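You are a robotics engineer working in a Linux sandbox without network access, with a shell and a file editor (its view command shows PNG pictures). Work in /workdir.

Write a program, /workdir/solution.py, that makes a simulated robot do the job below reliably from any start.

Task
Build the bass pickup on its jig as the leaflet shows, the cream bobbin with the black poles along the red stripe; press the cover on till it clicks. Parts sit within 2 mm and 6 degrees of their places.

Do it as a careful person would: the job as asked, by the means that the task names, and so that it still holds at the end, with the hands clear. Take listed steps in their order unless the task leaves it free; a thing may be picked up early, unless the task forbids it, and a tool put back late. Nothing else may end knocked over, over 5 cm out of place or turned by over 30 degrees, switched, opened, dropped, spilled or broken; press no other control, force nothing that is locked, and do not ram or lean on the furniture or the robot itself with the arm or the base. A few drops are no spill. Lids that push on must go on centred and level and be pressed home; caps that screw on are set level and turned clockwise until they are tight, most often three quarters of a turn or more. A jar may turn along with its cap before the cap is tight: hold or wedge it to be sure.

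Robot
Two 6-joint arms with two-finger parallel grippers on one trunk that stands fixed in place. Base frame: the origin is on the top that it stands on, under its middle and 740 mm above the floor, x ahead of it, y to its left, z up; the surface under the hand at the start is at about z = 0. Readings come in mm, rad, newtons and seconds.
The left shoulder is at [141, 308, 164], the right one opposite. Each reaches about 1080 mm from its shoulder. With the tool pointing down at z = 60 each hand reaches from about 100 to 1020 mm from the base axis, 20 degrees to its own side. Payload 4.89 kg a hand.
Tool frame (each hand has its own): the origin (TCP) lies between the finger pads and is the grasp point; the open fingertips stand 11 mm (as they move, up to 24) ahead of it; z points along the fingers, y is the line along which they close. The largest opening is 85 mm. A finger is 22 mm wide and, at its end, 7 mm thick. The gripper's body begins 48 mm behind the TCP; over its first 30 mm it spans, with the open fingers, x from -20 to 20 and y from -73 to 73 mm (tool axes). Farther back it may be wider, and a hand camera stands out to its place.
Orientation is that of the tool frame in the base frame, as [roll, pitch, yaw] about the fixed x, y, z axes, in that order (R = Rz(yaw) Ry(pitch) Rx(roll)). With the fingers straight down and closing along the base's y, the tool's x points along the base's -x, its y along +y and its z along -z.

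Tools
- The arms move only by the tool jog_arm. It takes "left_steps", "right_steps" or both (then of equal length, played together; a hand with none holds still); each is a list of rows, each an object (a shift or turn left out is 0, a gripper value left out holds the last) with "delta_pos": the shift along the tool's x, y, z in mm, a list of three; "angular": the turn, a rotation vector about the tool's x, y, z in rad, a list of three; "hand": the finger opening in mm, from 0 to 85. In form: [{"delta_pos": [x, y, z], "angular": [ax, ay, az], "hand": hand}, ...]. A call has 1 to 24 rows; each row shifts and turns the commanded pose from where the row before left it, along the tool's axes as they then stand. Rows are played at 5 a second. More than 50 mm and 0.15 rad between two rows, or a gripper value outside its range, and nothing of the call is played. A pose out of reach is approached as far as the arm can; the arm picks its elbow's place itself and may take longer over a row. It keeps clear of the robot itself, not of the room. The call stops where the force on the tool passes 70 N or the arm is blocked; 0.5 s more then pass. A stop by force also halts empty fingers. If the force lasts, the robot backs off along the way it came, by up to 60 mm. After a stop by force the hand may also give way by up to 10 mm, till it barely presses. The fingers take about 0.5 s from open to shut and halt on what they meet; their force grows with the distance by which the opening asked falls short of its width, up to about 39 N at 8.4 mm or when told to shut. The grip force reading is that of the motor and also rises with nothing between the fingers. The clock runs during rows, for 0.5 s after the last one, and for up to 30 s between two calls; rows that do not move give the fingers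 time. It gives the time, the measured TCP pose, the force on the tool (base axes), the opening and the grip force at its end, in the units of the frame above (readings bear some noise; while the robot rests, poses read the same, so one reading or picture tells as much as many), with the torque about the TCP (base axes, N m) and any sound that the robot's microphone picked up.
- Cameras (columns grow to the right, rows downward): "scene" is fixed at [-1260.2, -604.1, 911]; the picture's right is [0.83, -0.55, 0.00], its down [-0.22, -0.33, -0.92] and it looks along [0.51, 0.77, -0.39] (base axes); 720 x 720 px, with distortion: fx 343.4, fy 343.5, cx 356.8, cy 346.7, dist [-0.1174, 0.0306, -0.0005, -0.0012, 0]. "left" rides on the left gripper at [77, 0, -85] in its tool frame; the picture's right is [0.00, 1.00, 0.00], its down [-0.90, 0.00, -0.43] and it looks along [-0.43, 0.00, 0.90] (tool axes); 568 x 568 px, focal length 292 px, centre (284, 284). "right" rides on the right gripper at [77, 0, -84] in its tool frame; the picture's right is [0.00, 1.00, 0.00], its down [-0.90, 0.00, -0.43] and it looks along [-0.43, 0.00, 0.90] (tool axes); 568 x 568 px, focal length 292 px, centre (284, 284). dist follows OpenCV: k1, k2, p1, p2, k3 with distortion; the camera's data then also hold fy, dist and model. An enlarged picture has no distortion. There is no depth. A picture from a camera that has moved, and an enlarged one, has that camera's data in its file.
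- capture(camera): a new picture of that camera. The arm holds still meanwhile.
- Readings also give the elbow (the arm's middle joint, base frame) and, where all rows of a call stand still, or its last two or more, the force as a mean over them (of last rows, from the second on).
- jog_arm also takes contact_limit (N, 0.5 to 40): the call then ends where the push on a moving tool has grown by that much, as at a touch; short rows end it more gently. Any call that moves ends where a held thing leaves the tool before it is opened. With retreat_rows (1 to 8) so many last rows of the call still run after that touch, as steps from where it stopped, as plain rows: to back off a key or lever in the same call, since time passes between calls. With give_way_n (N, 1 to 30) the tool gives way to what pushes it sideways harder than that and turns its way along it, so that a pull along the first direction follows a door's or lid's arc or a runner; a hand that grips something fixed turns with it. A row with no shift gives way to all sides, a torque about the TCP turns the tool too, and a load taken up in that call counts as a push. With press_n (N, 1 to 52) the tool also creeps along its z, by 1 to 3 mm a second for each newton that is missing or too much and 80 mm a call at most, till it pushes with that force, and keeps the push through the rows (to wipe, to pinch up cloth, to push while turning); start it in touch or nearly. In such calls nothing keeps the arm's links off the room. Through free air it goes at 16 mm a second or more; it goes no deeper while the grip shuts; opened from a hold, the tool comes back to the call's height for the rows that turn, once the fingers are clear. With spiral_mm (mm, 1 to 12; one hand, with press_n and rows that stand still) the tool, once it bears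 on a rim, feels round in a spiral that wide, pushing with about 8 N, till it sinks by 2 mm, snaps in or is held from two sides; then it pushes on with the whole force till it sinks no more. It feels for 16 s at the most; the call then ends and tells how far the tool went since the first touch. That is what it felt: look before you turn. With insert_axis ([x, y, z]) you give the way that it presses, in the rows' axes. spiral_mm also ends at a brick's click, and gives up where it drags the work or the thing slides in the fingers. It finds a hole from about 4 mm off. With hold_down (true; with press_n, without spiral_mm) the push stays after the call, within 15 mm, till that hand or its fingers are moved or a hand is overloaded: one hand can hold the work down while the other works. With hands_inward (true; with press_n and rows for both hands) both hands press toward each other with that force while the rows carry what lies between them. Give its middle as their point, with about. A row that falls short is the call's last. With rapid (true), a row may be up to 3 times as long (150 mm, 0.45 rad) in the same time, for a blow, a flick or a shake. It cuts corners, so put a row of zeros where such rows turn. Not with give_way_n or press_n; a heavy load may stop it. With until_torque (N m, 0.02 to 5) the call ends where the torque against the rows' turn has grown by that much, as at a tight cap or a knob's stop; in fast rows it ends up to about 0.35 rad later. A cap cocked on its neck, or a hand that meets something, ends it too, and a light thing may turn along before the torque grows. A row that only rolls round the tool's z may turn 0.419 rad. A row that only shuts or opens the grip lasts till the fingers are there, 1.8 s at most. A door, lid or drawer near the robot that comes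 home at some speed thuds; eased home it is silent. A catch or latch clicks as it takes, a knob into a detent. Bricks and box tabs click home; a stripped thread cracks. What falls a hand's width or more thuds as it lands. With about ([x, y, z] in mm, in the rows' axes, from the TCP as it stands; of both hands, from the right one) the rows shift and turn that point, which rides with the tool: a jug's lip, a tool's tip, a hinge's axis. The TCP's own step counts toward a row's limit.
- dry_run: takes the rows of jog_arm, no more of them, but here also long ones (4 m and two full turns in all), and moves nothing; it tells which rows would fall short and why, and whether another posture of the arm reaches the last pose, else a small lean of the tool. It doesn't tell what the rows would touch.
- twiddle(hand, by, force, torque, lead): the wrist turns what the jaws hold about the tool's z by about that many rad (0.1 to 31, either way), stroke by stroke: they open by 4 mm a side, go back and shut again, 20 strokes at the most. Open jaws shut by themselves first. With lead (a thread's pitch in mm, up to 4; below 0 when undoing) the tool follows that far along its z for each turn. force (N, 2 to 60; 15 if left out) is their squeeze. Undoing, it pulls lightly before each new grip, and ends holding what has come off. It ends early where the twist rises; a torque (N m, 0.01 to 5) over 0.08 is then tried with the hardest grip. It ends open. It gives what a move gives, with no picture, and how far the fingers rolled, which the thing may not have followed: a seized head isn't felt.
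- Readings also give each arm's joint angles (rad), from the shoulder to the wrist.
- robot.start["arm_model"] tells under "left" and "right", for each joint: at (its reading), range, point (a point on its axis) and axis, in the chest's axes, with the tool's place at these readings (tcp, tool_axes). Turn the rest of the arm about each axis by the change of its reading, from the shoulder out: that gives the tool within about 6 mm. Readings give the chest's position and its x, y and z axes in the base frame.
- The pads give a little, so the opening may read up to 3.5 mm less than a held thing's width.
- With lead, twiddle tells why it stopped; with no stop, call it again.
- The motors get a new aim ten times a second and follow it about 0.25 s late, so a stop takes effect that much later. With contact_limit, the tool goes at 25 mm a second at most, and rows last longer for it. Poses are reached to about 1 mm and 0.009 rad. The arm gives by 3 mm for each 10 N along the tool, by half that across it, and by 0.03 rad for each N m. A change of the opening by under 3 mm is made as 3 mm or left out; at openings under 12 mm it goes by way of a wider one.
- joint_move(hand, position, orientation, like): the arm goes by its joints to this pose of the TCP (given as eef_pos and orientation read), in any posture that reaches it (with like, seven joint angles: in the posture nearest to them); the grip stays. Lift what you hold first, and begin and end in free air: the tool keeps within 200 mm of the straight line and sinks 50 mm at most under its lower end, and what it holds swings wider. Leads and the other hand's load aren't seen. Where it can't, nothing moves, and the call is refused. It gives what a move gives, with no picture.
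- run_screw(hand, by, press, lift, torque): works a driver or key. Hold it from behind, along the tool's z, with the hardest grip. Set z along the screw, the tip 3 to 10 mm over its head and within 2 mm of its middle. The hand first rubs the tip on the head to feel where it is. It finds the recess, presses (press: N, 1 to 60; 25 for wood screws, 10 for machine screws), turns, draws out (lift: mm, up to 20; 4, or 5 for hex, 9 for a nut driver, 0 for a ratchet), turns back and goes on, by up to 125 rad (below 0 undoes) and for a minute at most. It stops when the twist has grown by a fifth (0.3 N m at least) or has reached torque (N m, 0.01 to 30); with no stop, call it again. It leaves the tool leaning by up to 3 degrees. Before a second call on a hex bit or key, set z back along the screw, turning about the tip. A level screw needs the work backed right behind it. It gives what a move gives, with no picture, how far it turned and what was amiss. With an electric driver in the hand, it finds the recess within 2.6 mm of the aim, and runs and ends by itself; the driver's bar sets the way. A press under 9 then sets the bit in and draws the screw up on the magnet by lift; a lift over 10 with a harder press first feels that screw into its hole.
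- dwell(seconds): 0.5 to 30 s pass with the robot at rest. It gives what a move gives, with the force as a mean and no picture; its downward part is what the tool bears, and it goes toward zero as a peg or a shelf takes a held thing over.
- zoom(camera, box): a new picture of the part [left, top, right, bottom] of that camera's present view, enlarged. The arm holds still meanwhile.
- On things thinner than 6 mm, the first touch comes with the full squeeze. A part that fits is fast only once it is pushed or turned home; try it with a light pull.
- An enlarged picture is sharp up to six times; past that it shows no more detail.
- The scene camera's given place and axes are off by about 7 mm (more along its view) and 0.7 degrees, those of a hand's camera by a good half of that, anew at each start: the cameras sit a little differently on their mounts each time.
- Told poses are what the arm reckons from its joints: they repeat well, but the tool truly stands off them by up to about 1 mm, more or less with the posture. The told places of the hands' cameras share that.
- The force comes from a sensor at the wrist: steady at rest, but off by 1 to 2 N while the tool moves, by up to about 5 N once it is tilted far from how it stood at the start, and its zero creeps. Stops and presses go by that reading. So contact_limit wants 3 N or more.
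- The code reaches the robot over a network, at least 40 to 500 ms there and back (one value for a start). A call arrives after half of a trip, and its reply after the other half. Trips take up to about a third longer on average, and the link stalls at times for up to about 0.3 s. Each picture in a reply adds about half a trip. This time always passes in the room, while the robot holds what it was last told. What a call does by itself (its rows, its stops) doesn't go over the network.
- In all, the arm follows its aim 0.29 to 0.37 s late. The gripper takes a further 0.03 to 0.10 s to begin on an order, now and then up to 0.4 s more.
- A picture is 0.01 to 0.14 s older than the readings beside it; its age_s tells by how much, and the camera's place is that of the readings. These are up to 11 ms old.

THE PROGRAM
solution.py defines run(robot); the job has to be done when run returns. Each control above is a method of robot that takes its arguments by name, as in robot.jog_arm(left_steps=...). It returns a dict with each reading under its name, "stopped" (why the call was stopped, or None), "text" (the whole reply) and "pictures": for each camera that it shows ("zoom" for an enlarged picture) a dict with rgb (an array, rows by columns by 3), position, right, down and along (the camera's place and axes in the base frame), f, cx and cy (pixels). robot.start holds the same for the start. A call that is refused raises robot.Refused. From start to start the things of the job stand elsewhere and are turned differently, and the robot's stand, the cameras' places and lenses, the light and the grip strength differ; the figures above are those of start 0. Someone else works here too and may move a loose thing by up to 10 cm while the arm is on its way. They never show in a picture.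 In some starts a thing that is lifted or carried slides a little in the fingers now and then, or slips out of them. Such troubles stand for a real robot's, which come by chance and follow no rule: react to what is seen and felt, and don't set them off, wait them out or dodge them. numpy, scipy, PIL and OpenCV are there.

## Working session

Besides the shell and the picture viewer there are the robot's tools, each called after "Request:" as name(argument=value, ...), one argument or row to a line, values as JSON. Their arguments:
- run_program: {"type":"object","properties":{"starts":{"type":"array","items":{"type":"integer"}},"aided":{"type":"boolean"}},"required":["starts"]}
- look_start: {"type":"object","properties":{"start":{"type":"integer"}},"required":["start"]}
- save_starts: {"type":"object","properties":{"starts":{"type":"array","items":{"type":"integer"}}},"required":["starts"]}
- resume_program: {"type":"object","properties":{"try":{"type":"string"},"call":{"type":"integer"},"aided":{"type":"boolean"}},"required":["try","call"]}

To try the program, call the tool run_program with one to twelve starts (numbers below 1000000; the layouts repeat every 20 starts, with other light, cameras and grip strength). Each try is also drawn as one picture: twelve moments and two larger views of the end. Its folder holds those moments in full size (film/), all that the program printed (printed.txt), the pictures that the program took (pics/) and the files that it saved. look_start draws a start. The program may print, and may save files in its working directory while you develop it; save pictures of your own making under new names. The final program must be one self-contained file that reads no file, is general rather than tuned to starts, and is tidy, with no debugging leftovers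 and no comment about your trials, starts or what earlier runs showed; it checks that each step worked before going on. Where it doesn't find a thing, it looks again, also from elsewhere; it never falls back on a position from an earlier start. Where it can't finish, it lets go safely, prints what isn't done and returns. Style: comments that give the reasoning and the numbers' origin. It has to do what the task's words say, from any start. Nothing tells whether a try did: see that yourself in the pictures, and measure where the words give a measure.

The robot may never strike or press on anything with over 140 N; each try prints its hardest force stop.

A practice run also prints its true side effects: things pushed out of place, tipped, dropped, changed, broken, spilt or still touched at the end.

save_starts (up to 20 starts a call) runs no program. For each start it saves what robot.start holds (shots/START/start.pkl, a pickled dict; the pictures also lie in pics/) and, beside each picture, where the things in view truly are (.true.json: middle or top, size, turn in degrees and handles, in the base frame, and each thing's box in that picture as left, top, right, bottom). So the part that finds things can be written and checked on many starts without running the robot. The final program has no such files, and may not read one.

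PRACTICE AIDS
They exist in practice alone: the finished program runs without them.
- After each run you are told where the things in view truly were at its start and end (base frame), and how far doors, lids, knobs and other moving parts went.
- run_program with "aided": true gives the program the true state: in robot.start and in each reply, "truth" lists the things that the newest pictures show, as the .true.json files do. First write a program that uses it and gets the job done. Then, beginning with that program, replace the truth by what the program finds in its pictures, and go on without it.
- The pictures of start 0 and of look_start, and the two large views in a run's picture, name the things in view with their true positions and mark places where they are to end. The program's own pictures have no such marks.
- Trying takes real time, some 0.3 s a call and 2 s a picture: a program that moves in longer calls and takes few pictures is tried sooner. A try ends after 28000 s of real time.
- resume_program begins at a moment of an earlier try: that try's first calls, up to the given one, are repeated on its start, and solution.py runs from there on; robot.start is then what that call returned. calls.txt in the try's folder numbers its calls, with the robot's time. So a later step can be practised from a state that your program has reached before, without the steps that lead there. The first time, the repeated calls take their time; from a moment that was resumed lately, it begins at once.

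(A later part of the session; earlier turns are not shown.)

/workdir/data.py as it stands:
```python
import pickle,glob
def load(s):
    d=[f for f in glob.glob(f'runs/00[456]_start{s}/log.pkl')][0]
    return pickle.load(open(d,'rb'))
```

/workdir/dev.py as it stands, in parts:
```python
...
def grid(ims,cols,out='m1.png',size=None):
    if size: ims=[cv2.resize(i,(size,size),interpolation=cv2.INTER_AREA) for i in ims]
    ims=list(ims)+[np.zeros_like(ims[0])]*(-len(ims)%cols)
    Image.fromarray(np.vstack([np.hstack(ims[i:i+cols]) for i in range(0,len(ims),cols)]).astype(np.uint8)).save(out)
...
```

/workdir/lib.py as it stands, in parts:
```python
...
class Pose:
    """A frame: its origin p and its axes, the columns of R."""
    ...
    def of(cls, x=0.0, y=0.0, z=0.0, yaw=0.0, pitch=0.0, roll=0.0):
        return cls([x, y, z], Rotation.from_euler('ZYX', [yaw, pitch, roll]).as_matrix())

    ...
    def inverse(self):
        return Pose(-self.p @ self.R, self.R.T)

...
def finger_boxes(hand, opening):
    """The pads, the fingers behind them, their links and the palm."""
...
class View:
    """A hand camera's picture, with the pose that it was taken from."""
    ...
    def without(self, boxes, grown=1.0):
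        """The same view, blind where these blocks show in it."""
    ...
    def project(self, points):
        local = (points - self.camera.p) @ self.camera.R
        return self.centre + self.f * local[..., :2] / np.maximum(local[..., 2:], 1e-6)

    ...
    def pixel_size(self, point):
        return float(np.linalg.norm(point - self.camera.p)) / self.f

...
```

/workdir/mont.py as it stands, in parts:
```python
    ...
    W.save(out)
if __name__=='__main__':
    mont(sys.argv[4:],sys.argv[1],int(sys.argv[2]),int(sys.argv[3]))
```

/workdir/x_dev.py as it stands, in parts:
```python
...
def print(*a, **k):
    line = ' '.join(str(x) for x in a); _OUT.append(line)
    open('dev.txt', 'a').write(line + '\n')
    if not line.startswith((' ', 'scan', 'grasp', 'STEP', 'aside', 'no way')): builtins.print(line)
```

```bash
cd /workdir && cat src/e_arm.py src/f_grasps.py src/f_hold.py
```

```text
# -------------------------------------------------------------------- arms

TOOL_AXES = np.diag([-1.0, 1.0, -1.0])      # the robot's tool frame in the upright hand frame
SHOULDER_OFFSET = 135.0                     # the arm's plane passes its base this far aside
GIVE = 0.3                                  # mm for each N along the tool, by the data sheet


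class Unfinished(Exception):
    """The job cannot be carried on."""


class Setback(Exception):
    """Something is not as expected, and the step has to be begun again."""


class Arm:
    """One arm with its gripper and camera."""

    def __init__(self, robot, side):
        self.robot, self.side = robot, side
        self.sign = 1 if side == 'left' else -1
        self.base = np.array(robot.start['arm_model'][side]['point'][0][:2])
        self.reading = robot.start
        self.clicked = False            # whether a catch was heard to take
        self.bias = np.zeros(3)         # from the tool's readings to the places that the camera gives
        self.correction = np.zeros(6)   # from the camera's told pose to its true one
        # Rows count from the commanded pose, which the robot does not tell, so it is tracked here.
        self.aim = self.state(self.pose)
        self.lens = robot.start['pictures'][side]
        self.mount = self.pose.inverse() @ told_pose(self.lens)

    @property
    def pose(self):
        R = Rotation.from_euler('xyz', self.reading[self.side + '_orientation']).as_matrix()
        return Pose(self.reading[self.side + '_eef_pos'] + self.bias, R @ TOOL_AXES)

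    @property
    def aimed(self):
        return Pose.of(*self.aim)

    @property
    def opening(self):
        return self.reading[self.side + '_opening']

    @property
    def force(self):
        return np.array(self.reading[self.side + '_force'])

    def heading(self, point):
        """The hand's yaw at this point with the last joint in the middle of its range."""
        x, y = point[:2] - self.base
        return math.atan2(y, x) + self.sign * math.asin(min(1.0, SHOULDER_OFFSET / math.hypot(x, y)))

    def winding(self, hand):
        """How far the last joint is from there."""
        return abs(wrap(hand.yaw - self.heading(hand.p)))

    def boxes(self):
        """Its foot and the shoulder's housing, which swings round with the first joint."""
        frame = Pose.of(*self.base, 0, -self.sign * self.reading[self.side + '_joint angles'][0])
        return [*round_block(frame, 76, 0, 100), Box(frame, (-58, self.sign * 60, 110), (58, -self.sign * 205, 220))]

    def wrist(self, hand):
        """The middles of the three housings behind the hand; the figures are the arm model's."""
        centre = hand @ [0, 0, 242]
        heading = self.heading(centre)
        left = np.array([-math.sin(heading), math.cos(heading), 0])
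        inner = centre - 100 * unit(np.cross(left, hand.R[:, 2]))
        return np.array([centre, inner, inner + self.sign * 127 * left])

    def state(self, pose):
        """[x, y, z, yaw, pitch, roll], with the yaw that the wrist can wind to."""
        yaw, pitch, roll = Rotation.from_matrix(pose.R).as_euler('ZYX')
        middle = self.heading(pose.p)
        return np.array([*pose.p, middle + wrap(yaw - middle), pitch, roll])

    def path(self, goals, step, turn=0.14):
        """Rows that lead through the goals, and the state after each row."""
        rows, states = [], [self.aim]
        for goal in goals:
            start, change = states[-1], self.state(goal) - states[-1]
            count = math.ceil(max(np.linalg.norm(change[:3]) / step, np.abs(change[3:]).sum() / turn, 1))
            for i in range(1, count + 1):
                states.append(start + change * i / count)
                move = Pose.of(*states[-2]).inverse() @ Pose.of(*states[-1])
                rows.append({'delta_pos': (TOOL_AXES @ move.p).tolist(),
                             'angular': (TOOL_AXES @ Rotation.from_matrix(move.R).as_rotvec()).tolist()})
        return rows, states[1:]

    def reaches(self, *goals):
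        rows, _ = self.path(goals, step=300, turn=0.8)
        reply = self.robot.dry_run(**{self.side + '_steps': rows})
        return 'fall short' not in reply['text']

    def play(self, rows, **options):
        self.reading = self.robot.jog_arm(**{self.side + '_steps': rows}, **options)
        self.clicked |= any(line.startswith('heard') and ('snap' in line or 'click' in line)
                            for line in self.reading['text'].splitlines())
        if 'out of reach' in self.reading['text']:
            self.aim = self.state(self.pose)
            raise Setback('the %s arm did not reach its goal' % self.side)
        return self.reading['stopped']

    def follow(self, goals, step=45.0, opening=None, **options):
        """Go through the goals in straight lines. Tells whether that was played to its end."""
        rows, states = self.path(goals, step)
        if opening is not None:
            rows[0]['hand'] = float(opening)
        rows += [{}, {}]    # the arm comes to rest, and the force is given as a mean
        for first in range(0, len(rows), 24):
            if self.play(rows[first:first + 24], **options):
                self.aim = self.state(self.pose)
                return False
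        self.aim = states[-1]
        return True

    def move(self, *goals, step=45.0, opening=None):
        """A move through free air."""
        played = self.follow(goals, step, opening)
        off = self.state(self.pose) - self.aim
        print('      move', off[:3], np.degrees(off[3:]), self.reading['stopped'] or '')  #dev
        if not played:
            raise Setback(self.reading['stopped'])
        # The joints stop on a grid, up to 1.5 mm and 0.012 rad from the aim. What is common to several
        # moves is an error in the tracked aim, so a part is taken over each time; all of it if it is large.
        self.aim = self.aim + off * (1.0 if np.linalg.norm(off[:3]) > 4 or np.abs(off[3:]).max() > 0.03 else 0.35)

    def feel(self, goal, limit=3.0, step=0.7):
        """Go straight toward a goal until something is touched. Tells whether it was."""
        start, line = self.aim, self.state(goal) - self.aim
        if self.follow([goal], step, contact_limit=limit):
            return False
        self.aim = start + line * ((self.pose.p - start[:3]) @ line[:3]) / (line[:3] @ line[:3])
        return True

    def rub(self, radius, force):
        """Press along the fingers, and meanwhile go once round a circle."""
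        rows, _ = self.path([self.aimed @ Pose.of(x, y) for x, y, *_ in arc(0, 0, 0, radius, 12)] + [self.aimed], step=3)
        self.play([{}] * 2 + rows + [{}] * 2, press_n=force)
        self.aim = self.state(self.pose @ Pose.of(z=-GIVE * force))

    def press_till_click(self, limit):
        """Press down by 5 N more at a time: all at once, the force spreads the fingers. One step follows the click."""
        before = self.force[2]
        for _ in range(14):
            last = self.clicked
            self.follow([self.aimed.shifted([0, 0, -5 * GIVE])], step=0.8)
            print('   press', self.pose.p, self.force, self.opening, self.clicked)  #dev
            if last or self.force[2] - before > limit:
                break

    def grip(self, opening):
        self.play([{'hand': float(opening)}])
        return self.opening

    def view_of(self, picture):
        view = View(picture, self.correction)
        view.hand = view.told @ self.mount.inverse()    # steadier than the tool's own reading
        return view.without(finger_boxes(view.hand, self.opening))

    def zoom(self, across, down, share):
        """An enlarged picture; its middle and its size are given as shares of the whole one."""
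        size = len(self.lens['rgb'])
        edge = int(size * np.clip(share, 1 / 6, 1))     # past six times there is no more detail
        left, top = (int(np.clip(at * size - edge / 2, 0, size - edge)) for at in (across, down))
        return self.view_of(self.robot.zoom(camera=self.side, box=[left, top, left + edge, top + edge])['pictures']['zoom'])

    def look(self, point=None, width=None):
        """A picture: all of it, or enlarged to so many mm around a point."""
        if point is None:
            return self.view_of(self.robot.capture(camera=self.side)['pictures'][self.side])
        x, y, z = (self.pose @ self.mount).nudged(self.correction).inverse() @ point
        f, cx, cy = (self.lens[key] / len(self.lens['rgb']) for key in ('f', 'cx', 'cy'))
        # Off the picture's middle a thing is drawn longer.
        return self.zoom(cx + f * x / z, cy + f * y / z, f * width * math.hypot(x, y, z) / z ** 2)


# ------------------------------------------------------------------ grasps

def hand_points(opening):
    """Points all over the gripper, in its frame, and the room that each should have."""
    hand, points, room = Pose.of(), [], []
    # The pads go right down beside things; farther up the model is rougher.
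    parts = [(box, (0.7, 2.0, 3.0, 5.0)[i % 4], (3, 5, 10, 14)[i % 4])
             for i, box in enumerate(finger_boxes(hand, opening))]
    parts += [(box, 6.0, 20) for box in (*round_block(hand, 42, 72, 260),         # body and wrist
                                         Box(hand, (-98, -20, 64), (-40, 20, 125)))]    # camera and its stalk
    for box, needed, spacing in parts:
        points.append(box.lattice(np.ceil(2 * box.half / spacing).astype(int) + 1))
        room.append(np.full(len(points[-1]), needed))
    return np.vstack(points), np.concatenate(room)


def has_room(arm, hands, opening, obstacles):
    """Whether the gripper and the wrist are clear of the obstacles at all these poses of the hand."""
    points, room = hand_points(opening)
    points = np.vstack([np.vstack([hand @ points, arm.wrist(hand)]) for hand in hands])
    room = np.tile(np.append(room, [70.0] * 3), len(hands))
    for box in obstacles:
        low = points[:, 2] - room < box.top
        if (box.distance(points[low]) < room[low]).any():
            return False
    return True


class Grasp:
    """A way to take a thing: the hand's pose in its frame, and how wide to open.
    The cost says how much less it is liked than the plainest one."""

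    def __init__(self, tips, width, gap, cost):
        self.hand = tips @ Pose.of(z=fingertip(width))
        self.width, self.opening, self.cost = width, width + 2 * gap, cost


STEEP = math.radians(65)    # at this pitch the gripper's body still clears the ground by 13 mm
TURNS = np.arange(16) * math.pi / 8


def flat_grasps(kind, depth, gap):
    for along in (0, -8, 8, -16, 16, -24, 24):
        for deep in {depth, min(depth, 3.7)}:
            for yaw in (0, math.pi):
                yield Grasp(Pose.of(along, 0, kind.top - deep, yaw), kind.size[1], gap, abs(along) / 4 + 3 * (depth - deep))


def standing_grasps(depth, gap):
    # Near the mast or its own foot the hand has to lean. The pole is then taken
    # near the pads' lower corner, which leaves as much of it free as upright.
    for lean in (0, 0.26, -0.26, 0.44, -0.44, 0.6, -0.6):
        for yaw in TURNS:
            for deep in (depth, depth - 1.5):
                tips = Pose.of(z=POLE.top - deep + 1.5 * abs(lean), yaw=yaw, pitch=lean) @ Pose.of(x=-6 * np.sign(lean))
                yield Grasp(tips, 2 * POLE_RADIUS, gap, (10 + 10 * abs(lean)) * (lean != 0) + 2 * (depth - deep))


def steep_grasps(pose, gap):
    """A lying pole is taken by one end in the pads' lower corner, with the hand nearly flat.
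    A quarter turn later it stands, and its foot is 2.7 mm lower than the other corner."""
    for axis in (pose.R[:, 2], -pose.R[:, 2]):
        level = pose.inverse() @ Pose.of(*pose.p, math.atan2(axis[1], axis[0]))
        corner = level @ Pose.of(POLE.top - 5, 0, 1.1 - POLE_RADIUS, pitch=STEEP)
        yield Grasp(corner @ Pose.of(x=-11), 2 * POLE_RADIUS, gap, 0)


def lying_grasps(pose, gap):
    """From above, across the pole or from end to end: good for carrying it to where there is more room."""
    axis = pose.R[:, 2]
    for quarter in range(4):
        level = pose.inverse() @ Pose.of(*pose.p, math.atan2(axis[1], axis[0]) + quarter * math.pi / 2)
        for lean in (0, 0.26, -0.26, 0.44, -0.44, 0.6, -0.6):
            # A leaning pad has its lower corner at the pole; an upright one may keep aside from a wall.
            for aside in [-11 * np.sign(lean)] if lean else (0, -7, 7):
                if abs(lean) < 0.3 or quarter % 2 == 0:
                    tips = level @ Pose.of(z=1.2 - POLE_RADIUS, pitch=lean) @ Pose.of(x=aside)
                    yield Grasp(tips, POLE.size[2 * (quarter % 2)], gap,
                                15 + 4 * (quarter % 2) + 15 * abs(lean) + abs(aside) / 4)


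def grasps_of(thing, pose, depth):
    """All grasps worth trying on a thing at this pose."""
    for gap, tight in ((5.0, 0), (3.0, 2)):
        if thing.kind is not POLE:
            grasps = flat_grasps(thing.kind, depth, gap)
        elif pose.tilt < 0.8:
            grasps = standing_grasps(depth, gap)
        else:
            grasps = [*steep_grasps(pose, gap), *lying_grasps(pose, gap)]
        for grasp in grasps:
            grasp.cost += tight
            yield grasp


class Hold:
    """A thing in the fingers, which have just shut on it."""

    def __init__(self, arm, thing):
        self.arm, self.thing, self.width = arm, thing, arm.opening
        self.inside = arm.pose.inverse() @ thing.pose   # its pose in the hand's frame
        self.inside.p[1] = 0.0                          # the fingers draw it to their middle
        if thing.kind is POLE:
            # A pole has no front, so its frame is turned to suit the hand.
            x, y, z = self.inside.R[:, 2] * math.copysign(1, self.inside.R[2, 2])
            self.inside.R = (Pose.of(roll=math.pi / 2) if abs(y) > 0.7 else Pose.of(pitch=math.atan2(x, z))).R

    @property
    def pose(self):
        return self.arm.pose @ self.inside

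    @property
    def kept(self):
        return abs(self.arm.opening - self.width) < 3

    @property
    def reach(self):
        """How far it hangs below the TCP when the hand is upright."""
        return -min(box.lattice((2, 2, 2))[:, 2].min() for box in self.thing.boxes(self.inside))

    def hand_for(self, pose):
        return pose @ self.inside.inverse()

    def check(self):
        if not self.kept:
            raise Setback('the %s slipped out' % self.thing.kind.name)

    def see(self, view):
        """Renew the thing's pose in the hand. Between flat pads it can slide and nod, but hardly turn otherwise."""
        edges, before = self.thing.kind.edges, view.hand @ self.inside
        # A pole is too small to show its distance; that is left to the touch.
        sink = 0.2 if self.thing.kind is POLE else 1.0

        def fitted(guess, sink=sink, nod=0.04):
            pose = refine([view], edges, guess, [2, 1, sink, 0.005, nod, 0.01], reach=1.5)
            return support(view, edges, pose), pose

        score, pose = fitted(before)
        change = before.inverse() @ pose
        if self.thing.kind is not POLE and abs(change.p[2]) < 1.5 and change.tilt < 0.02:
            # The picture tells the distance to 1 % only. Unless it has slid, the grasp tells it better.
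            score, pose = fitted(before, 0.03, 0.001)
        if score < 0.8:     # it may have slid by more than the fit reaches
            slid = [view.hand @ Pose(self.inside.p - [0, 0, drop], Pose.of(pitch=nod).R @ self.inside.R)
                    for drop in (0, 2.5) for nod in np.arange(-3, 4) * 0.08]
            rough = sorted((matches(view, edges, guess, 8, cell=0.5)[0] for guess in slid), key=lambda found: -found[0])
            other = max((fitted(guess) for _, guess in rough[:3]), key=lambda found: found[0])
            score, pose = other if other[0] > score + 0.08 else (score, pose)
        print('   held %.2f' % score, six(view.hand.inverse() @ pose), 'was', six(self.inside)[[0, 2, 4]])  #dev
        if score > 0.5:
            self.inside = view.hand.inverse() @ pose
        return score > 0.5

    def felt(self, lower):
        """The touch says that it hangs so much lower than was thought: farther along the line of sight, then."""
        sight = self.inside.p - self.arm.mount.p
        self.inside = self.inside.shifted(sight * lower / -sight[2])
```

```bash
cd /workdir && sed -n 1,330p src/g_job.py
```

```text
# --------------------------------------------------------------------- job

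HIGH = 390.0        # a hand at this height clears the leaflet (265) and all else on the table
TRAVEL = 120.0      # and at this one, everything on the board
HOVER = 60.0        # from this far back the hand looks at what it is going to take


class Job:
    def __init__(self, robot):
        self.arms = [Arm(robot, 'left'), Arm(robot, 'right')]
        self.active = None      # one arm works at a time, while the other is parked
        self.hold = None
        self.placed = None      # a part that was let go in its seat, and is not checked yet
        self.jig = None
        self.bench = None
        self.loose = []         # the things that lie about, as last seen
        self.built = []         # those that are in the pickup, one for each step done
        self.last_seen = None   # where a thing was before it went missing
        self.vacant = []        # places where a thing was expected and was not
        self.failed = []        # (arm, pose) of the grasps that came to nothing

    # ---- moving about

    def park(self, arm):
        """Up and out to its own side, where it is out of the other arm's way."""
        place = np.array([430.0, arm.sign * 500.0, HIGH])
        here = arm.aim
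        way = [Pose.of(*here[:2], HIGH, here[3]), Pose.of(*place, arm.heading(place))]
        if self.bench and arm is self.active:
            way = self.route(arm, Pose.of(300, arm.sign * 100, 260), arm.opening) or way[:1]
            way.append(Pose.of(*place, arm.heading(place)))
        arm.move(*way)

    def use(self, arm):
        if self.active is not arm:
            if self.active is not None:
                self.park(self.active)
            self.active = arm
            arm.move(Pose.of(300, arm.sign * 100, HIGH))
        return arm

    def obstacles(self, but=None):
        things = [thing for thing in self.loose + self.built if thing is not but]
        return ([self.bench.table, self.bench.board] + self.bench.fixtures
                + [box for thing in things for box in thing.boxes()]
                + [box for arm in self.arms for box in arm.boxes()])

    def route(self, arm, goal, opening, height=TRAVEL):
        """Goals that lead up, across at this height and down, clear of everything and within
        reach, or None. The hand turns at the first of four places that has room for it."""
        up, over = (Pose([*pose.p[:2], max(pose.p[2], height)], pose.R) for pose in (arm.aimed, goal))
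        hub = np.array([max(self.jig.p[0], 280), self.jig.p[1], max(up.p[2], over.p[2])])
        obstacles = self.obstacles()
        for way in ([], [Pose(up.p, over.R)], [Pose(over.p, up.R)], [Pose(hub, up.R), Pose(hub, over.R)]):
            goals = [up, *way, over, goal]
            hands = [Pose.of(*state) for state in arm.path(goals, step=30, turn=0.3)[1][1:]]
            if has_room(arm, hands, opening, obstacles) and arm.reaches(*goals):
                return goals
        return None

    def go(self, arm, goal, opening):
        """Take an empty hand to a pose. False if there is no way."""
        way = self.route(self.use(arm), goal, opening)
        if way:
            arm.move(*way, opening=opening)
        return bool(way)

    def carry(self, pose):
        """Take the held thing to a pose, just over all that stands about. False if there is no way."""
        hold = self.hold
        tallest = max([JIG_TOP + PIN_HEIGHT] + [box.top for thing in self.built + self.loose for box in thing.boxes()])
        way = self.route(hold.arm, hold.hand_for(pose), hold.width, tallest + 12 + max(hold.reach, 28))
        if way:
            hold.arm.move(*way, step=30)
            hold.check()
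        return bool(way)

    # ---- setting up

    def set_up(self):
        for arm in self.arms:
            self.park(arm)
        for arm in self.arms:
            for _ in range(3):
                with contextlib.suppress(Setback):
                    if self.spot_jig(self.use(arm)) and self.calibrate(arm):
                        break
            else:
                raise Unfinished('the %s camera could not be calibrated on the jig' % arm.side)
            with contextlib.suppress(Setback):
                self.search([(arm, station) for station in self.survey(arm)])
        with contextlib.suppress(Setback):
            self.search(self.stations())

    def spot_jig(self, arm):
        """Find the jig from high up, wherever it is."""
        for x, y in ((300, arm.sign * 100), (380, 0), (300, -arm.sign * 150), (300, arm.sign * 250)):
            arm.move(Pose([*arm.aim[:2], HIGH], arm.aimed.R), Pose.of(x, y, HIGH))
            pose = find_jig(arm.look())
            if pose:
                self.move_jig(pose)
                return True
        return False

    def move_jig(self, pose):
        pose = Pose.of(*pose.p[:2], JIG_TOP, pose.yaw)
        for thing in self.built:
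            thing.pose = pose @ self.jig.inverse() @ thing.pose
        self.jig = pose
        if self.bench:
            self.bench.put_jig(pose)

    def calibrate(self, arm):
        """Learn how the camera sits on the hand, and how high the fingertips really are."""
        # Places over the jig (x, y, z, yaw). Turning about the stripe shows the camera's
        # offset, the two heights its slant, and the steps along the stripe its roll.
        stations = ((70, -10, 130, math.pi / 2), (-70, -10, 130, math.pi / 2), (0, -15, 70, 0),
                    (0, -5, 70, math.pi / 2), (0, -15, 70, math.pi))
        views, hands = [], []
        for station in stations:
            arm.move(self.jig @ Pose.of(*station))
            views.append(arm.look(self.jig @ [0, STRIPE_Y, 0], 165))
            hands.append(arm.pose)
        found = calibrate(views)
        if found is None:
            return False
        arm.correction = found[0]
        self.move_jig(found[1])
        self.bench = self.bench or Bench(self.jig)
        # Touch the jig's top with the fingertips.
        over = self.jig @ Pose.of(z=fingertip(12) + 4, yaw=math.pi)
        arm.move(over, opening=12)
        touched = arm.feel(over.shifted([0, 0, -8]))
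        lift = JIG_TOP + fingertip(12) - arm.pose.p[2]
        arm.move(Pose.of(*arm.aim[:2], TRAVEL, arm.aim[3]))
        if not touched:
            return False
        # camera = hand + mount turned with the hand + a fixed shift
        system = np.vstack([np.hstack([hand.R, np.eye(3)[:, :2]]) for hand in hands])
        gaps = np.concatenate([view.told.p - hand.p for view, hand in zip(views, hands)])
        arm.bias = np.append(np.linalg.lstsq(system, gaps, rcond=None)[0][3:], lift)
        arm.aim[:3] += arm.bias
        mounts = [hand.shifted(arm.bias).inverse() @ view.told for view, hand in zip(views, hands)]
        arm.mount = Pose(np.mean([mount.p for mount in mounts], axis=0),
                         Rotation.from_matrix([mount.R for mount in mounts]).mean().as_matrix())
        arm.jig = self.jig  #dev
        return True

    # ---- knowing where things are

    def lacks(self, kind):
        """Whether fewer loose things of a kind are known than are still needed, colour by colour."""
        needed = [step.light for step in STEPS[len(self.built):] if step.kind is kind]
        known = [thing for thing in self.loose if thing.kind is kind]
        return len(known) < len(needed) or any(
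            sum(thing.may_be(light) for thing in known) < needed.count(light) for light in set(needed))

    def is_new(self, place):
        return all(box.distance(place) > 3 for thing in self.loose + self.built for box in thing.boxes())

    def scan_flat(self, arm, wide, kind):
        # The pickup stays in sight, as the part may have been left or dropped on it.
        known = [thing for thing in self.loose if thing.kind is not POLE] + [part for part in self.built if part.kind is kind]
        known = [box for thing in known for box in thing.boxes()]
        for score, pose in flat_candidates(wide.without(known + [self.bench.leaflet]), kind):
            if score > 0.35 and self.lacks(kind):
                view = arm.look(pose.p, 150)
                share, pose = find_flat(view, self.bench, kind, pose, 8, 0.07)
                print('  ', kind.name, '%.2f %.2f' % (score, share), six(pose))  #dev
                if share > kind.sure and self.is_new(pose @ [0, 0, kind.top]):
                    self.loose.append(Thing(kind, pose, view))

    def scan_poles(self, arm):
        hidden = self.bench.clutter + [box for thing in self.loose + self.built + self.arms for box in thing.boxes()]
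        candidates, tried = [], []
        for side in (0.29, 0.71):   # the half of the picture that the fingers leave free, in two pieces
            candidates += pole_candidates(arm.zoom(side, 0.29, 0.58).without(hidden, 2.0), self.bench)
        for score, place in sorted(candidates, key=lambda found: -found[0])[:16]:
            if self.lacks(POLE) and all(np.linalg.norm(place - old) > 15 for old in tried):
                tried.append(place)
                view = arm.look(place, 60).without(hidden)
                sure, pose = find_pole(view, self.bench, place, 8)
                print('   pole %.2f %.2f' % (score, sure), six(pose), side_shade(view, pose))  #dev
                # Where a closer look has once found nothing, it takes more to be believed.
                doubted = any(np.linalg.norm((pose.p - old)[:2]) < 12 for old in self.vacant)
                if sure > POLE.sure + 0.15 * doubted and self.is_new(pose.p):
                    self.loose.append(Thing(POLE, pose, view))

    def survey(self, arm):
        """Places from which an arm sees the whole board, its own side of it, and the ground by the mast."""
        x, y = self.jig.p[:2]
        return [Pose.of(x + 60, y, HIGH), Pose.of(x + 60, y + arm.sign * 150, 260),
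                Pose.of(215, arm.sign * 180, 260, pitch=0.44)]

    def stations(self):
        """(arm, place) to look from: around where a thing was last, then closely all over the table."""
        def looking_at(x, y, yaw):
            arm = self.active if self.active.sign * y > -200 else self.arms[int(y < 0)]
            # Near the mast the hand keeps back and leans, so that the camera looks in.
            if x < 200:
                return arm, Pose.of(230, y, 190, yaw / 4, 0.44)
            return arm, Pose.of(x, y, 190, yaw) @ Pose.of(x=30)

        if self.last_seen is not None:
            for yaw in (0, math.pi / 2, -math.pi / 2):
                yield looking_at(*self.last_seen[:2], yaw)
        for arm in sorted(self.arms, key=lambda arm: arm is not self.active):
            for y in (0, 160, 320) if arm is self.active else (160, 320):
                for x in np.arange(self.jig.p[0] + 100, 60, -140):
                    yield looking_at(x, arm.sign * y, -arm.sign * 0.6)
            for station in self.survey(arm):
                yield arm, station

    def search(self, stations):
        """Look from one place after another, as long as something is lacking."""
        for arm, station in stations:
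            kinds = [kind for kind in (LID, BASEPLATE, COIL, POLE) if self.lacks(kind)]
            if not kinds:
                break
            if not self.go(arm, station, 0):
                print('no way to', arm.side, six(station))  #dev
                continue
            print('scan', arm.side, six(station), [kind.name for kind in kinds])  #dev
            TAG[0] = 'scan'  #dev
            wide = arm.look() if kinds != [POLE] else None
            for kind in kinds:
                if kind is not POLE:
                    self.scan_flat(arm, wide, kind)
                elif station.p[2] < HIGH:   # from up there a pole is too small
                    self.scan_poles(arm)

    def forget(self, thing):
        self.last_seen = thing.pose.p
        self.loose.remove(thing)

    def doubt(self, thing, trouble):
        """Give up on a thing that has been moved, or was only a shadow or an edge."""
        self.forget(thing)
        self.vacant.append(thing.pose.p)
        raise Setback(trouble)

    def see_again(self, arm, thing):
        """Renew a loose thing's pose from where the hand is."""
        TAG[0] = 'again'  #dev
        if thing.kind is POLE:
            view = arm.look(thing.pose.p, 70).without(
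                [box for other in self.loose + self.built if other is not thing for box in other.boxes()], 0.0)
            score, pose = find_pole(view, self.bench, thing.pose.p, 15, thing.sight)
        else:
            view = arm.look(thing.pose @ [0, 0, 8], 140)
            score, pose = find_flat(view, self.bench, thing.kind, thing.pose, 12, 0.14)
        print('   again', thing.kind.name, '%.2f' % score, six(pose), 'by', (pose.p - thing.pose.p), side_shade(view, pose) if thing.kind is POLE else '')  #dev
        if score < thing.kind.sure - 0.07:      # less will do where it is expected, and in the hand's shadow
            self.doubt(thing, 'the %s is no longer where it was' % thing.kind.name)
        if thing.lying and pose.R[:, 2] @ thing.pose.R[:, 2] < 0:      # the end by which it is to be taken stays the same
            pose = pose @ Pose.of(roll=math.pi)
        thing.pose = pose
        thing.note_colour(view)
        return view

    def see_jig(self, view):
        """Follow the jig, and with it all that is built. False if it is not near its last place."""
        view = in_red(view.without([box for thing in self.built for box in thing.boxes()], 0.5))
        pose = refine([view], STRIPE_EDGES, self.jig, LEVEL, reach=3.0)
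        seen = support(view, STRIPE_EDGES, pose, least=0.1) > 0.6
        print('   jig', six(pose)[[0, 1, 3]], '%.2f' % support(view, STRIPE_EDGES, pose, least=0.1))  #dev
        if seen:
            self.move_jig(pose)
        return seen

    def see_built(self, view, thing):
        """Renew the pose of a flat part of the pickup, if it shows. Gives the share of its edges that do."""
        later = self.built[self.built.index(thing) + 1:]
        view = view.without([box for other in later for box in other.boxes()], 0.5)
        pose = refine([view], thing.kind.edges, thing.pose, 0.3 * LEVEL, reach=1.0)
        share = support(view, thing.kind.edges, pose, least=0.2)
        print('   built', thing.kind.name, '%.2f' % share, six(self.jig.inverse() @ pose)[[0, 1, 3]])  #dev
        if share > 0.6:
            thing.pose = Pose.of(*pose.p[:2], thing.pose.p[2], pose.yaw)
        return share

    def seat(self, step):
        hosts = [self.built[index].pose for index in step.hosts] or [self.jig]
        yaw = self.jig.yaw + np.mean([wrap(host.yaw - self.jig.yaw) for host in hosts])
        return Pose.of(*np.mean([host.p for host in hosts], axis=0), yaw) @ step.place

    # ---- picking up and setting aside

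    def feasible(self, arm, grasp, pose, obstacles):
        hand = pose @ grasp.hand
        return (has_room(arm, [hand @ Pose.of(z=z) for z in (0, 25, HOVER)], grasp.opening, obstacles)
                and has_room(arm, [hand], grasp.width, obstacles))

    def plan_grasp(self, thing, depth):
        """The best (arm, grasp) that has room and is within reach."""
        options = []
        for grasp in grasps_of(thing, thing.pose, depth):
            hand = thing.pose @ grasp.hand
            for arm in self.arms:
                wound = arm.winding(hand)
                across = max(0, -arm.sign * hand.p[1] - 120) / 20
                failed = sum(arm is other and np.linalg.norm(hand.p - old.p) < 15 and abs(wrap(hand.yaw - old.yaw)) < 0.6
                             for other, old in self.failed)
                if wound < 2.8:
                    options.append((grasp.cost + 0.3 * wound + across + 4 * (arm is not self.active) + 10 * failed, arm, grasp))
        obstacles = self.obstacles(but=thing)
        for _, arm, grasp in sorted(options, key=lambda option: option[0]):
            hand = thing.pose @ grasp.hand
            if self.feasible(arm, grasp, thing.pose, obstacles) and arm.reaches(
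                    Pose([*hand.p[:2], TRAVEL + 50], hand.R), hand @ Pose.of(z=HOVER), hand):
                if self.go(arm, hand @ Pose.of(z=HOVER), grasp.opening):
                    print('grasp', arm.side, six(hand), grasp.cost)  #dev
                    return arm, grasp
        # It, or what seems to be in the way, may have been moved since.
        self.loose = [other for other in self.loose if other is thing or np.linalg.norm(other.pose.p - thing.pose.p) > 80]
        self.doubt(thing, 'there is no room to take the %s' % thing.kind.name)

    def pick(self, thing, step):
        for _ in range(3):
            before = thing.pose
            arm, grasp = self.plan_grasp(thing, step.depth)
            self.see_again(arm, thing)
            if thing.light not in (step.light, None):
                raise Setback('this %s has the other colour' % thing.kind.name)
            change = before.inverse() @ thing.pose
            if np.linalg.norm(change.p) < 6 and change.tilt < 0.3 and self.feasible(
                    arm, grasp, thing.pose, self.obstacles(but=thing)):
                break
```

```bash
cd /workdir && sed -n 330,640p src/g_job.py
```

```text
                break
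        else:
            raise Setback('the %s does not stay put' % thing.kind.name)
        self.failed.append((arm, thing.pose @ grasp.hand))      # until the fingers have it
        arm.move(thing.pose @ grasp.hand @ Pose.of(z=22))
        before = thing.pose
        view = self.see_again(arm, thing)
        if (before.inverse() @ thing.pose).tilt > 0.3 or thing.light not in (step.light, None):
            raise Setback('the %s is not as it looked from afar' % thing.kind.name)
        hand = thing.pose @ grasp.hand
        if thing.kind is COIL:
            thing.pose = thing.pose @ Pose.of(yaw=math.pi * (copper_end(view, thing.pose) > 0))
        arm.move(hand @ Pose.of(z=14))
        # A touch on the way down means that something is under a finger; in the last 2 mm it is the ground.
        if arm.feel(hand, limit=4, step=3) and (hand.inverse() @ arm.pose).p[2] > 2:
            self.doubt(thing, 'something is in the way of the fingers')
        error = (hand.inverse() @ arm.pose).p[2]
        if abs(error) > 0.6:
            arm.follow([arm.aimed @ Pose.of(z=-error)])
        print('   at grasp', six(hand.inverse() @ arm.pose), arm.force)  #dev
        if abs(arm.grip(0) - grasp.width) > 2.5:
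            arm.grip(grasp.opening)
            self.doubt(thing, 'the fingers missed the %s' % thing.kind.name)
        self.forget(thing)
        self.failed.pop()
        self.hold = Hold(arm, thing)
        # Straight up at first, since the hand may be nearly flat; then back the way it came.
        arm.move(hand.shifted([0, 0, 6]), (hand @ Pose.of(z=25)).shifted([0, 0, 6]), step=15)
        self.hold.check()

    def free_places(self, radius):
        """Places on level ground with nothing within the radius, the nearest to the jig and the hand first."""
        places = [self.bench.frame @ [x, y, 0] for x in range(-330, 331, 30) for y in range(-180, 151, 30)]
        obstacles = self.obstacles()[2:]
        for place in sorted(places, key=lambda at: np.linalg.norm(at - self.jig.p) + np.linalg.norm(at - self.active.pose.p)):
            place[2] = self.bench.ground(place)
            if (place[0] > 240 and min(box.distance(place + [0, 0, 5]) for box in obstacles) > radius
                    and abs(self.bench.board.distance(place * [1, 1, 0] - [0, 0, 20])) > min(radius, 19.9)):
                yield place

    def set_aside(self):
        """Put the held thing down where there is room to take it in a better way: a pole on its foot
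        if the hand can turn it so, or else lying where a steep grasp has room."""
        hold = self.hold
        arm, thing = hold.arm, hold.thing
        standing = thing.kind is POLE and hold.inside.tilt < 0.7
        attitude = Pose.of(z=POLE.top * standing)
        if thing.kind is POLE and not standing:
            x, y, _ = hold.inside.R[:, 2]
            attitude = Pose([0, 0, POLE_RADIUS], hold.inside.R if abs(y) > 0.7 else Pose.of(pitch=math.copysign(math.pi / 2, x)).R)
        obstacles = self.obstacles()

        def handy(pose):
            plain = [grasp for grasp in grasps_of(thing, pose, DEPTH) if grasp.cost == 0]
            plain.sort(key=lambda grasp: arm.winding(pose @ grasp.hand))
            return any(self.feasible(arm, grasp, pose, obstacles) and arm.reaches(pose @ grasp.hand) for grasp in plain[:2])

        for place in self.free_places(25 if thing.kind is POLE else 70):
            poses = [Pose.of(*place, yaw) @ attitude for yaw in TURNS]
            for pose in sorted(poses, key=lambda pose: abs(arm.state(hold.hand_for(pose))[3] - arm.aim[3])):
                hand = hold.hand_for(pose)
                if (has_room(arm, [hand.shifted([0, 0, 2]), hand @ Pose.of(z=40)], hold.width + 8, obstacles)
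                        and handy(pose) and arm.reaches(hand) and self.carry(pose.shifted([0, 0, 10]))):
                    print('aside', six(pose), six(hand))  #dev
                    arm.feel(hand.shifted([0, 0, -4]))
                    hold.check()
                    self.let_go(25)
                    # A standing pole has no front, and is always given the base's axes.
                    thing.pose, thing.sight = Pose.of(*pose.p) if standing else pose, None
                    del thing.shades[:-1]
                    self.loose.append(thing)
                    return
        raise Unfinished('there is no free place for the %s' % thing.kind.name)

    def let_go(self, rise):
        arm, width, self.hold = self.hold.arm, self.hold.width, None
        arm.grip(width + 8)
        arm.move(arm.aimed.shifted([0, 0, 2]) @ Pose.of(z=rise), step=15)

    # ---- putting in

    def see_both(self, step):
        """The held part and its seat, in one picture where possible, so that the camera's errors cancel."""
        hold = self.hold
        arm, thing = hold.arm, hold.thing
        TAG[0] = 'held'  #dev
        view = whole = arm.look(self.jig @ [0, 0, 12], 165)
        if thing.kind is POLE:
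            view = arm.look(hold.pose @ [0, 0, -POLE.top], 65)
        if not hold.see(view):
            return False
        held = thing.boxes(view.hand @ hold.inside)
        if not self.see_jig(whole.without(held)):
            if not (self.spot_jig(arm) and self.carry(hold.pose)):
                raise Unfinished('the jig is not in sight')
            return False
        for index in step.hosts:
            self.see_built(view.without(held), self.built[index])
        return True

    def aim_at(self, step):
        """The held part's pose on its seat. Of the two ways round, bobbins lie as in the leaflet, with
        the winding showing at the left end; the other parts go the way that winds the wrist less."""
        hold, seat = self.hold, self.seat(step)
        ways = [seat] if step.kind is COIL else [seat, seat @ Pose.of(yaw=math.pi)]
        return min(ways, key=lambda way: hold.arm.winding(hold.hand_for(way)))

    def lower(self, step, shift):
        """One try to bring the held part past its rim. Tells whether it is in."""
        hold, seat = self.hold, self.aim_at(step).shifted(shift)
        arm = hold.arm

        def hand(height, x=0.0, y=0.0):
            return hold.hand_for(seat.shifted([x, y, height]))

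        def height():
            return hold.pose.p[2] - seat.p[2]

        def rub(top, radius):
            """The play is about 0.5 mm, as much as the arm's own error. So the part is rubbed round twice
            while it sinks 1.5 mm, which makes 4 N on a rim: more would turn it in the fingers."""
            arm.follow([hand(top + 0.3 - 1.8 * i / 16, *point[:2])
                        for i, point in enumerate(arc(0, 0, 0, radius, 17, sweep=4.25 * math.pi))] + [hand(top - 1.5)])
            print('   rubbed', six(seat.inverse() @ hold.pose)[:3], arm.force)  #dev

        def push():
            """A chamfer stops it only for a moment, so it is pushed again as long as that gains something."""
            last = rim + 0.2
            while arm.feel(hand(bottom - 1.2), limit=4) and bottom + 1.2 < height() < last - 0.4:
                last = height()
                print('   stop', six(seat.inverse() @ hold.pose)[:3], arm.force)  #dev

        # It cannot go lower than its seat, nor than where the fingertips land on something.
        bottom = max(0.0, JIG_TOP + step.under + fingertip(hold.width) - hand(0).p[2])
        rim, before = step.entry, arm.force[2]
        if arm.feel(hand(rim + 1)):     # a touch sooner than expected
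            if step.kind is POLE:
                hold.felt(height() - rim)
        elif step.kind is POLE:
            push()
            if height() > rim - 2.5:
                rub(height(), 0.5)
                push()
        else:
            rub(rim, 0.7)
            if arm.force[2] - before < 2.5 or height() < rim - 1:
                push()
        hold.check()
        inside = height() < rim - 1.5
        print('   lowered', six(seat.inverse() @ hold.pose)[:3], arm.force, 'bottom %.1f' % bottom, 'in' if inside else 'BLOCKED')  #dev
        if not inside:
            arm.move(arm.aimed.shifted([0, 0, 5]), step=3)
        return inside

    def insert(self, step):
        """Bring the held part into its seat. False if it will not go."""
        hold = self.hold
        if not self.carry(self.aim_at(step).shifted([0, 0, step.entry + 12])):
            return False
        if not self.see_both(step):
            return False
        for attempt in range(7):
            hold.arm.move(hold.hand_for(self.aim_at(step).shifted([0, 0, step.entry + 3.5])), step=10)
            hold.check()
            if not self.see_both(step):
                return False
            # From the third try on it aims a little aside, each time another way.
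            shift = (attempt > 1) * 0.6 * np.array([math.cos(2.4 * attempt), math.sin(2.4 * attempt), 0])
            hold.arm.move(hold.hand_for(self.aim_at(step).shifted(shift + [0, 0, step.entry + 3])))
            if self.lower(step, shift):
                return True
        return False

    def press_home(self, arm, step):
        """Press the middle of a part that was let go. Gives how much its top then stands too high."""
        # Shut fingers fit between the poles; on the cover they bear on both its sides, outside of them.
        opening = 38 if step.kind is LID else 0
        seat = self.seat(step)
        yaw = seat.yaw + math.pi * round(wrap(arm.aim[3] - seat.yaw) / math.pi)
        home = Pose.of(*seat.p[:2], seat.p[2] + step.kind.top + fingertip(opening), yaw)
        arm.move(home.shifted([0, 0, step.entry + 5]), opening=opening)
        arm.feel(home.shifted([0, 0, -3]), step=1.5)

        def proud():
            return arm.pose.p[2] - home.p[2]

        print('   touch %.1f' % proud())  #dev
        # The cover waits 2 mm up on its catches. What stands higher has an edge on a rim, and is rubbed off it.
        loose = 2.8 if step.kind is LID else 1.0
        for radius in (0.0,) if step.kind is POLE else (0.8, 1.4, 2.0):
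            if proud() > loose:
                arm.rub(radius, 5)
                print('   rub %.1f' % proud(), arm.force)  #dev
        if step.kind is LID and proud() < loose:
            arm.press_till_click(42)        # push fits take up to 30 N
        height = proud()
        # What both fingertips bear on counts as held, so the robot ends the move as they leave it.
        arm.follow([home.shifted([0, 0, 10])], step=5)
        arm.move(home.shifted([0, 0, 30]))
        return height

    def confirm(self, step):
        """Count the part that was let go as built, if it feels and looks so."""
        arm, thing = self.active, self.placed
        proud = self.press_home(arm, step)
        thing.pose, self.placed = self.seat(step), None
        self.built.append(thing)
        TAG[0] = 'set'  #dev
        arm.grip(60)
        view = arm.look(self.jig @ [0, 0, 12], 165)
        self.see_jig(view)
        shown = [self.see_built(view, part) for part in (self.built[1:3] if step.kind is POLE else [thing])]
        print('   proud %.1f' % proud, shown, arm.clicked)  #dev
        home = arm.clicked if step.kind is LID else abs(proud) < 1.5
        if home and (step.kind is POLE or shown[0] > 0.5):
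            return
        self.built.pop()
        self.last_seen = thing.pose.p
        if home and step.kind is LID:       # to take it again would lift the whole pickup off the jig
            raise Unfinished('the cover has clicked, but is not seen in its seat')
        raise Setback('the %s is not in its seat' % step.name)

    # ---- the job

    def choose(self, step):
        for again in (False, True):
            if again:   # what is known may be out of date
                self.loose, self.vacant = [thing for thing in self.loose if thing.kind is not step.kind], []
                self.search(self.stations())
            things = [thing for thing in self.loose if thing.kind is step.kind and thing.may_be(step.light)]
            if things:
                return min(things, key=lambda thing: (
                    thing.light not in (step.light, None), thing.failures, thing.light is None,
                    np.linalg.norm(thing.pose.p - self.active.pose.p)))
        raise Unfinished('no %s can be found' % step.name)

    def do(self, step):
        if self.placed:
            return self.confirm(step)
        thing = self.choose(step)
        thing.failures += 1
        for _ in range(5):
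            self.pick(thing, step)
            self.active.clicked = False
            if self.hold.inside.tilt < 0.2 and self.insert(step):
                self.placed = thing
                self.let_go(step.entry + 5)
                return self.confirm(step)
            self.set_aside()
        raise Setback('the %s will not go in' % step.name)

    def recover(self, step):
        """Get the hand empty and away, and find what has gone missing."""
        arm = self.active
        if self.hold and self.hold.kept:
            arm.move(arm.aimed @ Pose.of(z=15))
            self.set_aside()
        elif self.hold:
            self.last_seen = self.hold.pose.p
            # What slipped out right over its seat may well have fallen into it.
            if np.linalg.norm((self.last_seen - self.seat(step).p)[:2]) < 4:
                self.placed = self.hold.thing
            self.hold = None
        if arm.aim[2] < 90:
            arm.move(arm.aimed @ Pose.of(z=40))
        if not self.placed:
            self.search(self.stations())

    def build(self):
        self.set_up()
        setbacks = 0
        while len(self.built) < len(STEPS):
            step = STEPS[len(self.built)]
            print('STEP', len(self.built), step.name, self.active.reading['clock'])  #dev
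            try:
                if setbacks:
                    self.recover(step)
                self.do(step)
                setbacks = 0
            except Setback as trouble:
                print('%s; trying again' % trouble)
                setbacks += 1
                if setbacks > 8:
                    raise Unfinished(trouble)

    def clear_away(self):
        """Put down what is still held, and take the hand away."""
        if self.hold and self.hold.kept:
            self.set_aside()
        if self.active:
            self.park(self.active)


def run(robot):
    robot = Spy(robot)  #dev
    job = Job(robot)
    for work in (job.build, job.clear_away):
        try:
            work()
        except (Unfinished, Setback, robot.Refused) as trouble:
            print('Stopped: %s' % trouble)
    info(job)  #dev
    left = [step.name for step in STEPS[len(job.built):]]
    print('Not done: ' + ', '.join(left) if left else 'The pickup is built.')
```

```bash
cd /workdir && cat dev.py && cat t29.py && cat t28.py && nproc && free -g && ls runs && du -sh runs && df -h /workdir | tail -1
```

```text
from lib import *
import lib
import pickle,glob,time
from PIL import Image
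from data import load
np.set_printoptions(precision=2,suppress=True,linewidth=170)
D=np.diag([-1.,1,-1])
def mkview(p,cal=np.zeros(6)):
    v=View(p,Pose(p['eef'],Rotation.from_euler('xyz',p['ori']).as_matrix()@D),p['opening'],cal); v.meta=p; return v
def draw(v,shape,pose,im=None,col=(0,255,0),k=1):
    if im is None: im=cv2.resize(v.rgb,None,fx=k,fy=k,interpolation=cv2.INTER_CUBIC).clip(0,255).astype(np.uint8)
    P,_=seen_from(shape,pose,v.camera.p)
    for u,s in zip((v.project(P)+.5)*k-.5,v.shows(P)):
        if abs(u).max()<5000: cv2.circle(im,(int(u[0]*16),int(u[1]*16)),12,col if s else (255,0,255),-1,cv2.LINE_AA,4)
    return im
def grid(ims,cols,out='m1.png',size=None):
    if size: ims=[cv2.resize(i,(size,size),interpolation=cv2.INTER_AREA) for i in ims]
    ims=list(ims)+[np.zeros_like(ims[0])]*(-len(ims)%cols)
    Image.fromarray(np.vstack([np.hstack(ims[i:i+cols]) for i in range(0,len(ims),cols)]).astype(np.uint8)).save(out)
def six(p):
    a=Rotation.from_matrix(p.R).as_euler('ZYX'); return np.r_[p.p,np.degrees(a)]
CAL=pickle.load(open('cal.pkl','rb')); JIGS={k:Pose(*v) for k,v in pickle.load(open('jig.pkl','rb')).items()}
def views(s,tags):
    return [mkview(p,CAL[s,p['hand']]) for p in load(s) if p['tag'] in tags and 'rgb' in p]
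def truth(s): return load(s)[-1]['things']
def log(d):
    L=pickle.load(open((d if '/' in d else glob.glob('runs/'+d)[0])+'/log.pkl','rb')); cal=L[-1]['cal']; V=[]
    for p in L[:-1]:
        if 'rgb' not in p: continue
        if np.ndim(p['rgb'])<3: p['rgb']=cv2.imdecode(p['rgb'],1)
        c=cal.get(p['hand'])
        if p['hand']=='scene': continue
        c=c or list(cal.values())[0]
        v=View(p,c['correction']); v.hand=v.told@Pose(*c['mount']).inverse(); v=v.without(finger_boxes(v.hand,p['opening'])); v.meta=p; v.tag=p['tag']; v.jig=Pose(*c['jig']); V.append(v)
    return V,L[-1]

def alltruth(V):
    T=[]
    for v in V:
        for t in v.meta['truth'] or []:
            if not any(u['name']==t['name'] and np.linalg.norm(np.subtract(u['centre'],t['centre']))<3 for u in T): T.append(t)
    return T
def tbox(t): return Box(Pose.of(*t['centre'],math.radians(t['yaw'])),-np.array(t['size'])/2,np.array(t['size'])/2)
def armboxes(v):
    out=[]
    for sg in(1,-1):
        base=np.array([60,420.*sg]); mine=(v.meta['hand']=='left')==(sg==1)
        p=(v.hand@[0,0,140])[:2] if mine else np.array([430,500*sg]); x,y=p-base
        h=math.atan2(y,x)+sg*math.asin(135/math.hypot(x,y)); f=Pose.of(*base,0,h)
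        out+=[*round_block(f,76,0,100),Box(f,(-58,sg*60,110),(58,-sg*205,220))]
    return out
DIRS=sorted(glob.glob('runs/009*')+glob.glob('runs/010*'))

lib.six=six; lib.TAG=['']
from dev import *
import re
out=[]; flats=[]
for d in sorted(glob.glob('runs/02[0134]*')+glob.glob('runs/017*')):
    T=open(d+'/dev.txt').read()
    ms=re.findall(r'pic (\d+) (again|scan)\n   (?:again )?pole (?:\S+ )?(\S+) \[([^\]]*)\].* (\S+)\n',T)
    fs=re.findall(r'pic (\d+) (again|scan)\n   (?:again )?(bobbin|cover|baseplate) (?:\S+ )?(\S+) \[([^\]]*)\]',T)[:16]
    L=pickle.load(open(d+'/log.pkl','rb')); cal=L[-1]['cal']
    for n,tag,sc,s,sh in ms:
        if float(sc)<.45: continue
        p=L[int(n)]; s=np.array(s.split(),float)
        ts=[t for t in p['truth'] or [] if 'pole' in t['name'] and np.linalg.norm(np.subtract(t['centre'],s[:3]))<12]
        name=min(ts,key=lambda t:np.linalg.norm(np.subtract(t['centre'],s[:3])))['name'][:3] if ts else '?'
        out.append((d,int(n),tag,float(sc),p,cal[p['hand']],s,None if sh=='None' else float(sh),name))
    for n,tag,k,sc,s in fs:
        p=L[int(n)]; flats.append((d,int(n),tag,k,float(sc),p,cal[p['hand']],np.array(s.split(),float)))
    del L
pickle.dump(out,open('pol.pkl','wb')); pickle.dump(flats,open('flat.pkl','wb')); print(len(out),len(flats))
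for tag in('scan','again'):
  for ly in(0,1):
    for nm in('bla','sil','?'):
        v=sorted(o[7] for o in out if o[2]==tag and (abs(o[6][4])>45)==ly and o[8]==nm and o[7] is not None)
        no=sum(o[2]==tag and (abs(o[6][4])>45)==ly and o[8]==nm and o[7] is None for o in out)
        print(tag,'lying' if ly else 'stand',nm,len(v),'none',no,np.array(v[:6]),np.array(v[-8:]))
from dev import *
F=pickle.load(open('flat.pkl','rb')); rng=np.random.default_rng(0); t=time.time()
K={'cover':LID,'bobbin':COIL,'baseplate':BASEPLATE}
for d,n,tag,k,sc,p,c,s in F:
    if '49' in d: continue
    p['rgb']=cv2.imdecode(p['rgb'],1); v=View(p,c['correction']); v.hand=v.told@Pose(*c['mount']).inverse(); view=v.without(finger_boxes(v.hand,p['opening']))
    old=Pose.of(*s[:3],*np.radians(s[3:])); guess=old@Pose.of(rng.choice([0,19,-19])*(sc>.8),rng.normal()*2,0,rng.normal()*.02)
    sc2,q=find_flat(view,Bench(Pose(*c['jig'])),K[k],guess,8,.07)
    if np.linalg.norm(q.p-old.p)>1 or abs(sc2-sc)>.08: print(d[5:],n,tag,k,sc,s,'->',round(sc2,2),six(q))
    p['rgb']=None
print(time.time()-t)
2
               total        used        free      shared  buff/cache   available
Mem:               3           0           1           0           2           3
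Swap:              0           0           0
002_start14
003_start14
004_start4
005_start0
005_start1
005_start10
005_start2
005_start3
005_start5
005_start6
005_start7
005_start8
005_start9
006_start11
006_start12
006_start13
006_start14
006_start15
006_start16
006_start17
006_start18
006_start19
007_start14
008_start14
009_start21
009_start22
009_start29
009_start33
010_start20
010_start23
010_start30
010_start31
010_start32
010_start34
010_start35
010_start37
011_start26
012_start6
013_start6
014_start6
015_start0
015_start6
016_start0
016_start6
017_start0
017_start12
017_start3
018_start12
019_start12
020_start40
020_start41
020_start42
020_start44
020_start50
020_start51
021_start45
021_start47
021_start48
021_start49
021_start53
021_start54
022_start47
023_start49
023_start55
023_start56
023_start57
023_start58
023_start59
024_start60
024_start61
024_start62
024_start63
024_start64
024_start65
024_start66
024_start67
024_start68
024_start69
024_start70
024_start71
6.9G	runs
/dev/vda        252G  8.9G   73G  11% /
```

```bash
cd /workdir && cat > t30.py <<'E'
from dev import *
P=pickle.load(open('pol.pkl','rb'))
def mk(o):
    d,n,tag,sc,p,c,s,sh,nm=o
    p=dict(p); p['rgb']=cv2.imdecode(p['rgb'],1); v=View(p,c['correction']); v.hand=v.told@Pose(*c['mount']).inverse(); v=v.without(finger_boxes(v.hand,p['opening']))
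    return v,Pose.of(*s[:3],*np.radians(s[3:]))
def crop(o,sz=150):
    v,q=mk(o); u=v.project(q.p); r=int(16/v.pixel_size(q.p))
    im=cv2.getRectSubPix(v.rgb,(2*r,2*r),tuple(map(float,u))); im=cv2.resize(im,(sz,sz),interpolation=cv2.INTER_AREA).astype(np.uint8)
    cv2.putText(im,'%s %.2f %s'%(o[8][0],o[7] or -1,o[2][0]),(2,12),0,.42,(255,0,0),1); cv2.putText(im,'%s %d'%(o[0][5:].replace('_start',' '),o[1]),(2,sz-4),0,.4,(0,255,255),1)
    return im
if __name__=='__main__':
    st=[o for o in P if abs(o[6][4])<45 and o[7] is not None and '021_start49' not in o[0]]
    sil=sorted([o for o in st if o[8]=='sil'],key=lambda o:o[7]); bl=sorted([o for o in st if o[8]=='bla'],key=lambda o:-o[7])
    print(len(sil),len(bl))
    grid([crop(o) for o in sil[:16]+sil[100::30][:8]+bl[:16]+bl[100::30][:8]],8)
E
python3 t30.py
```

```text
412 421
```

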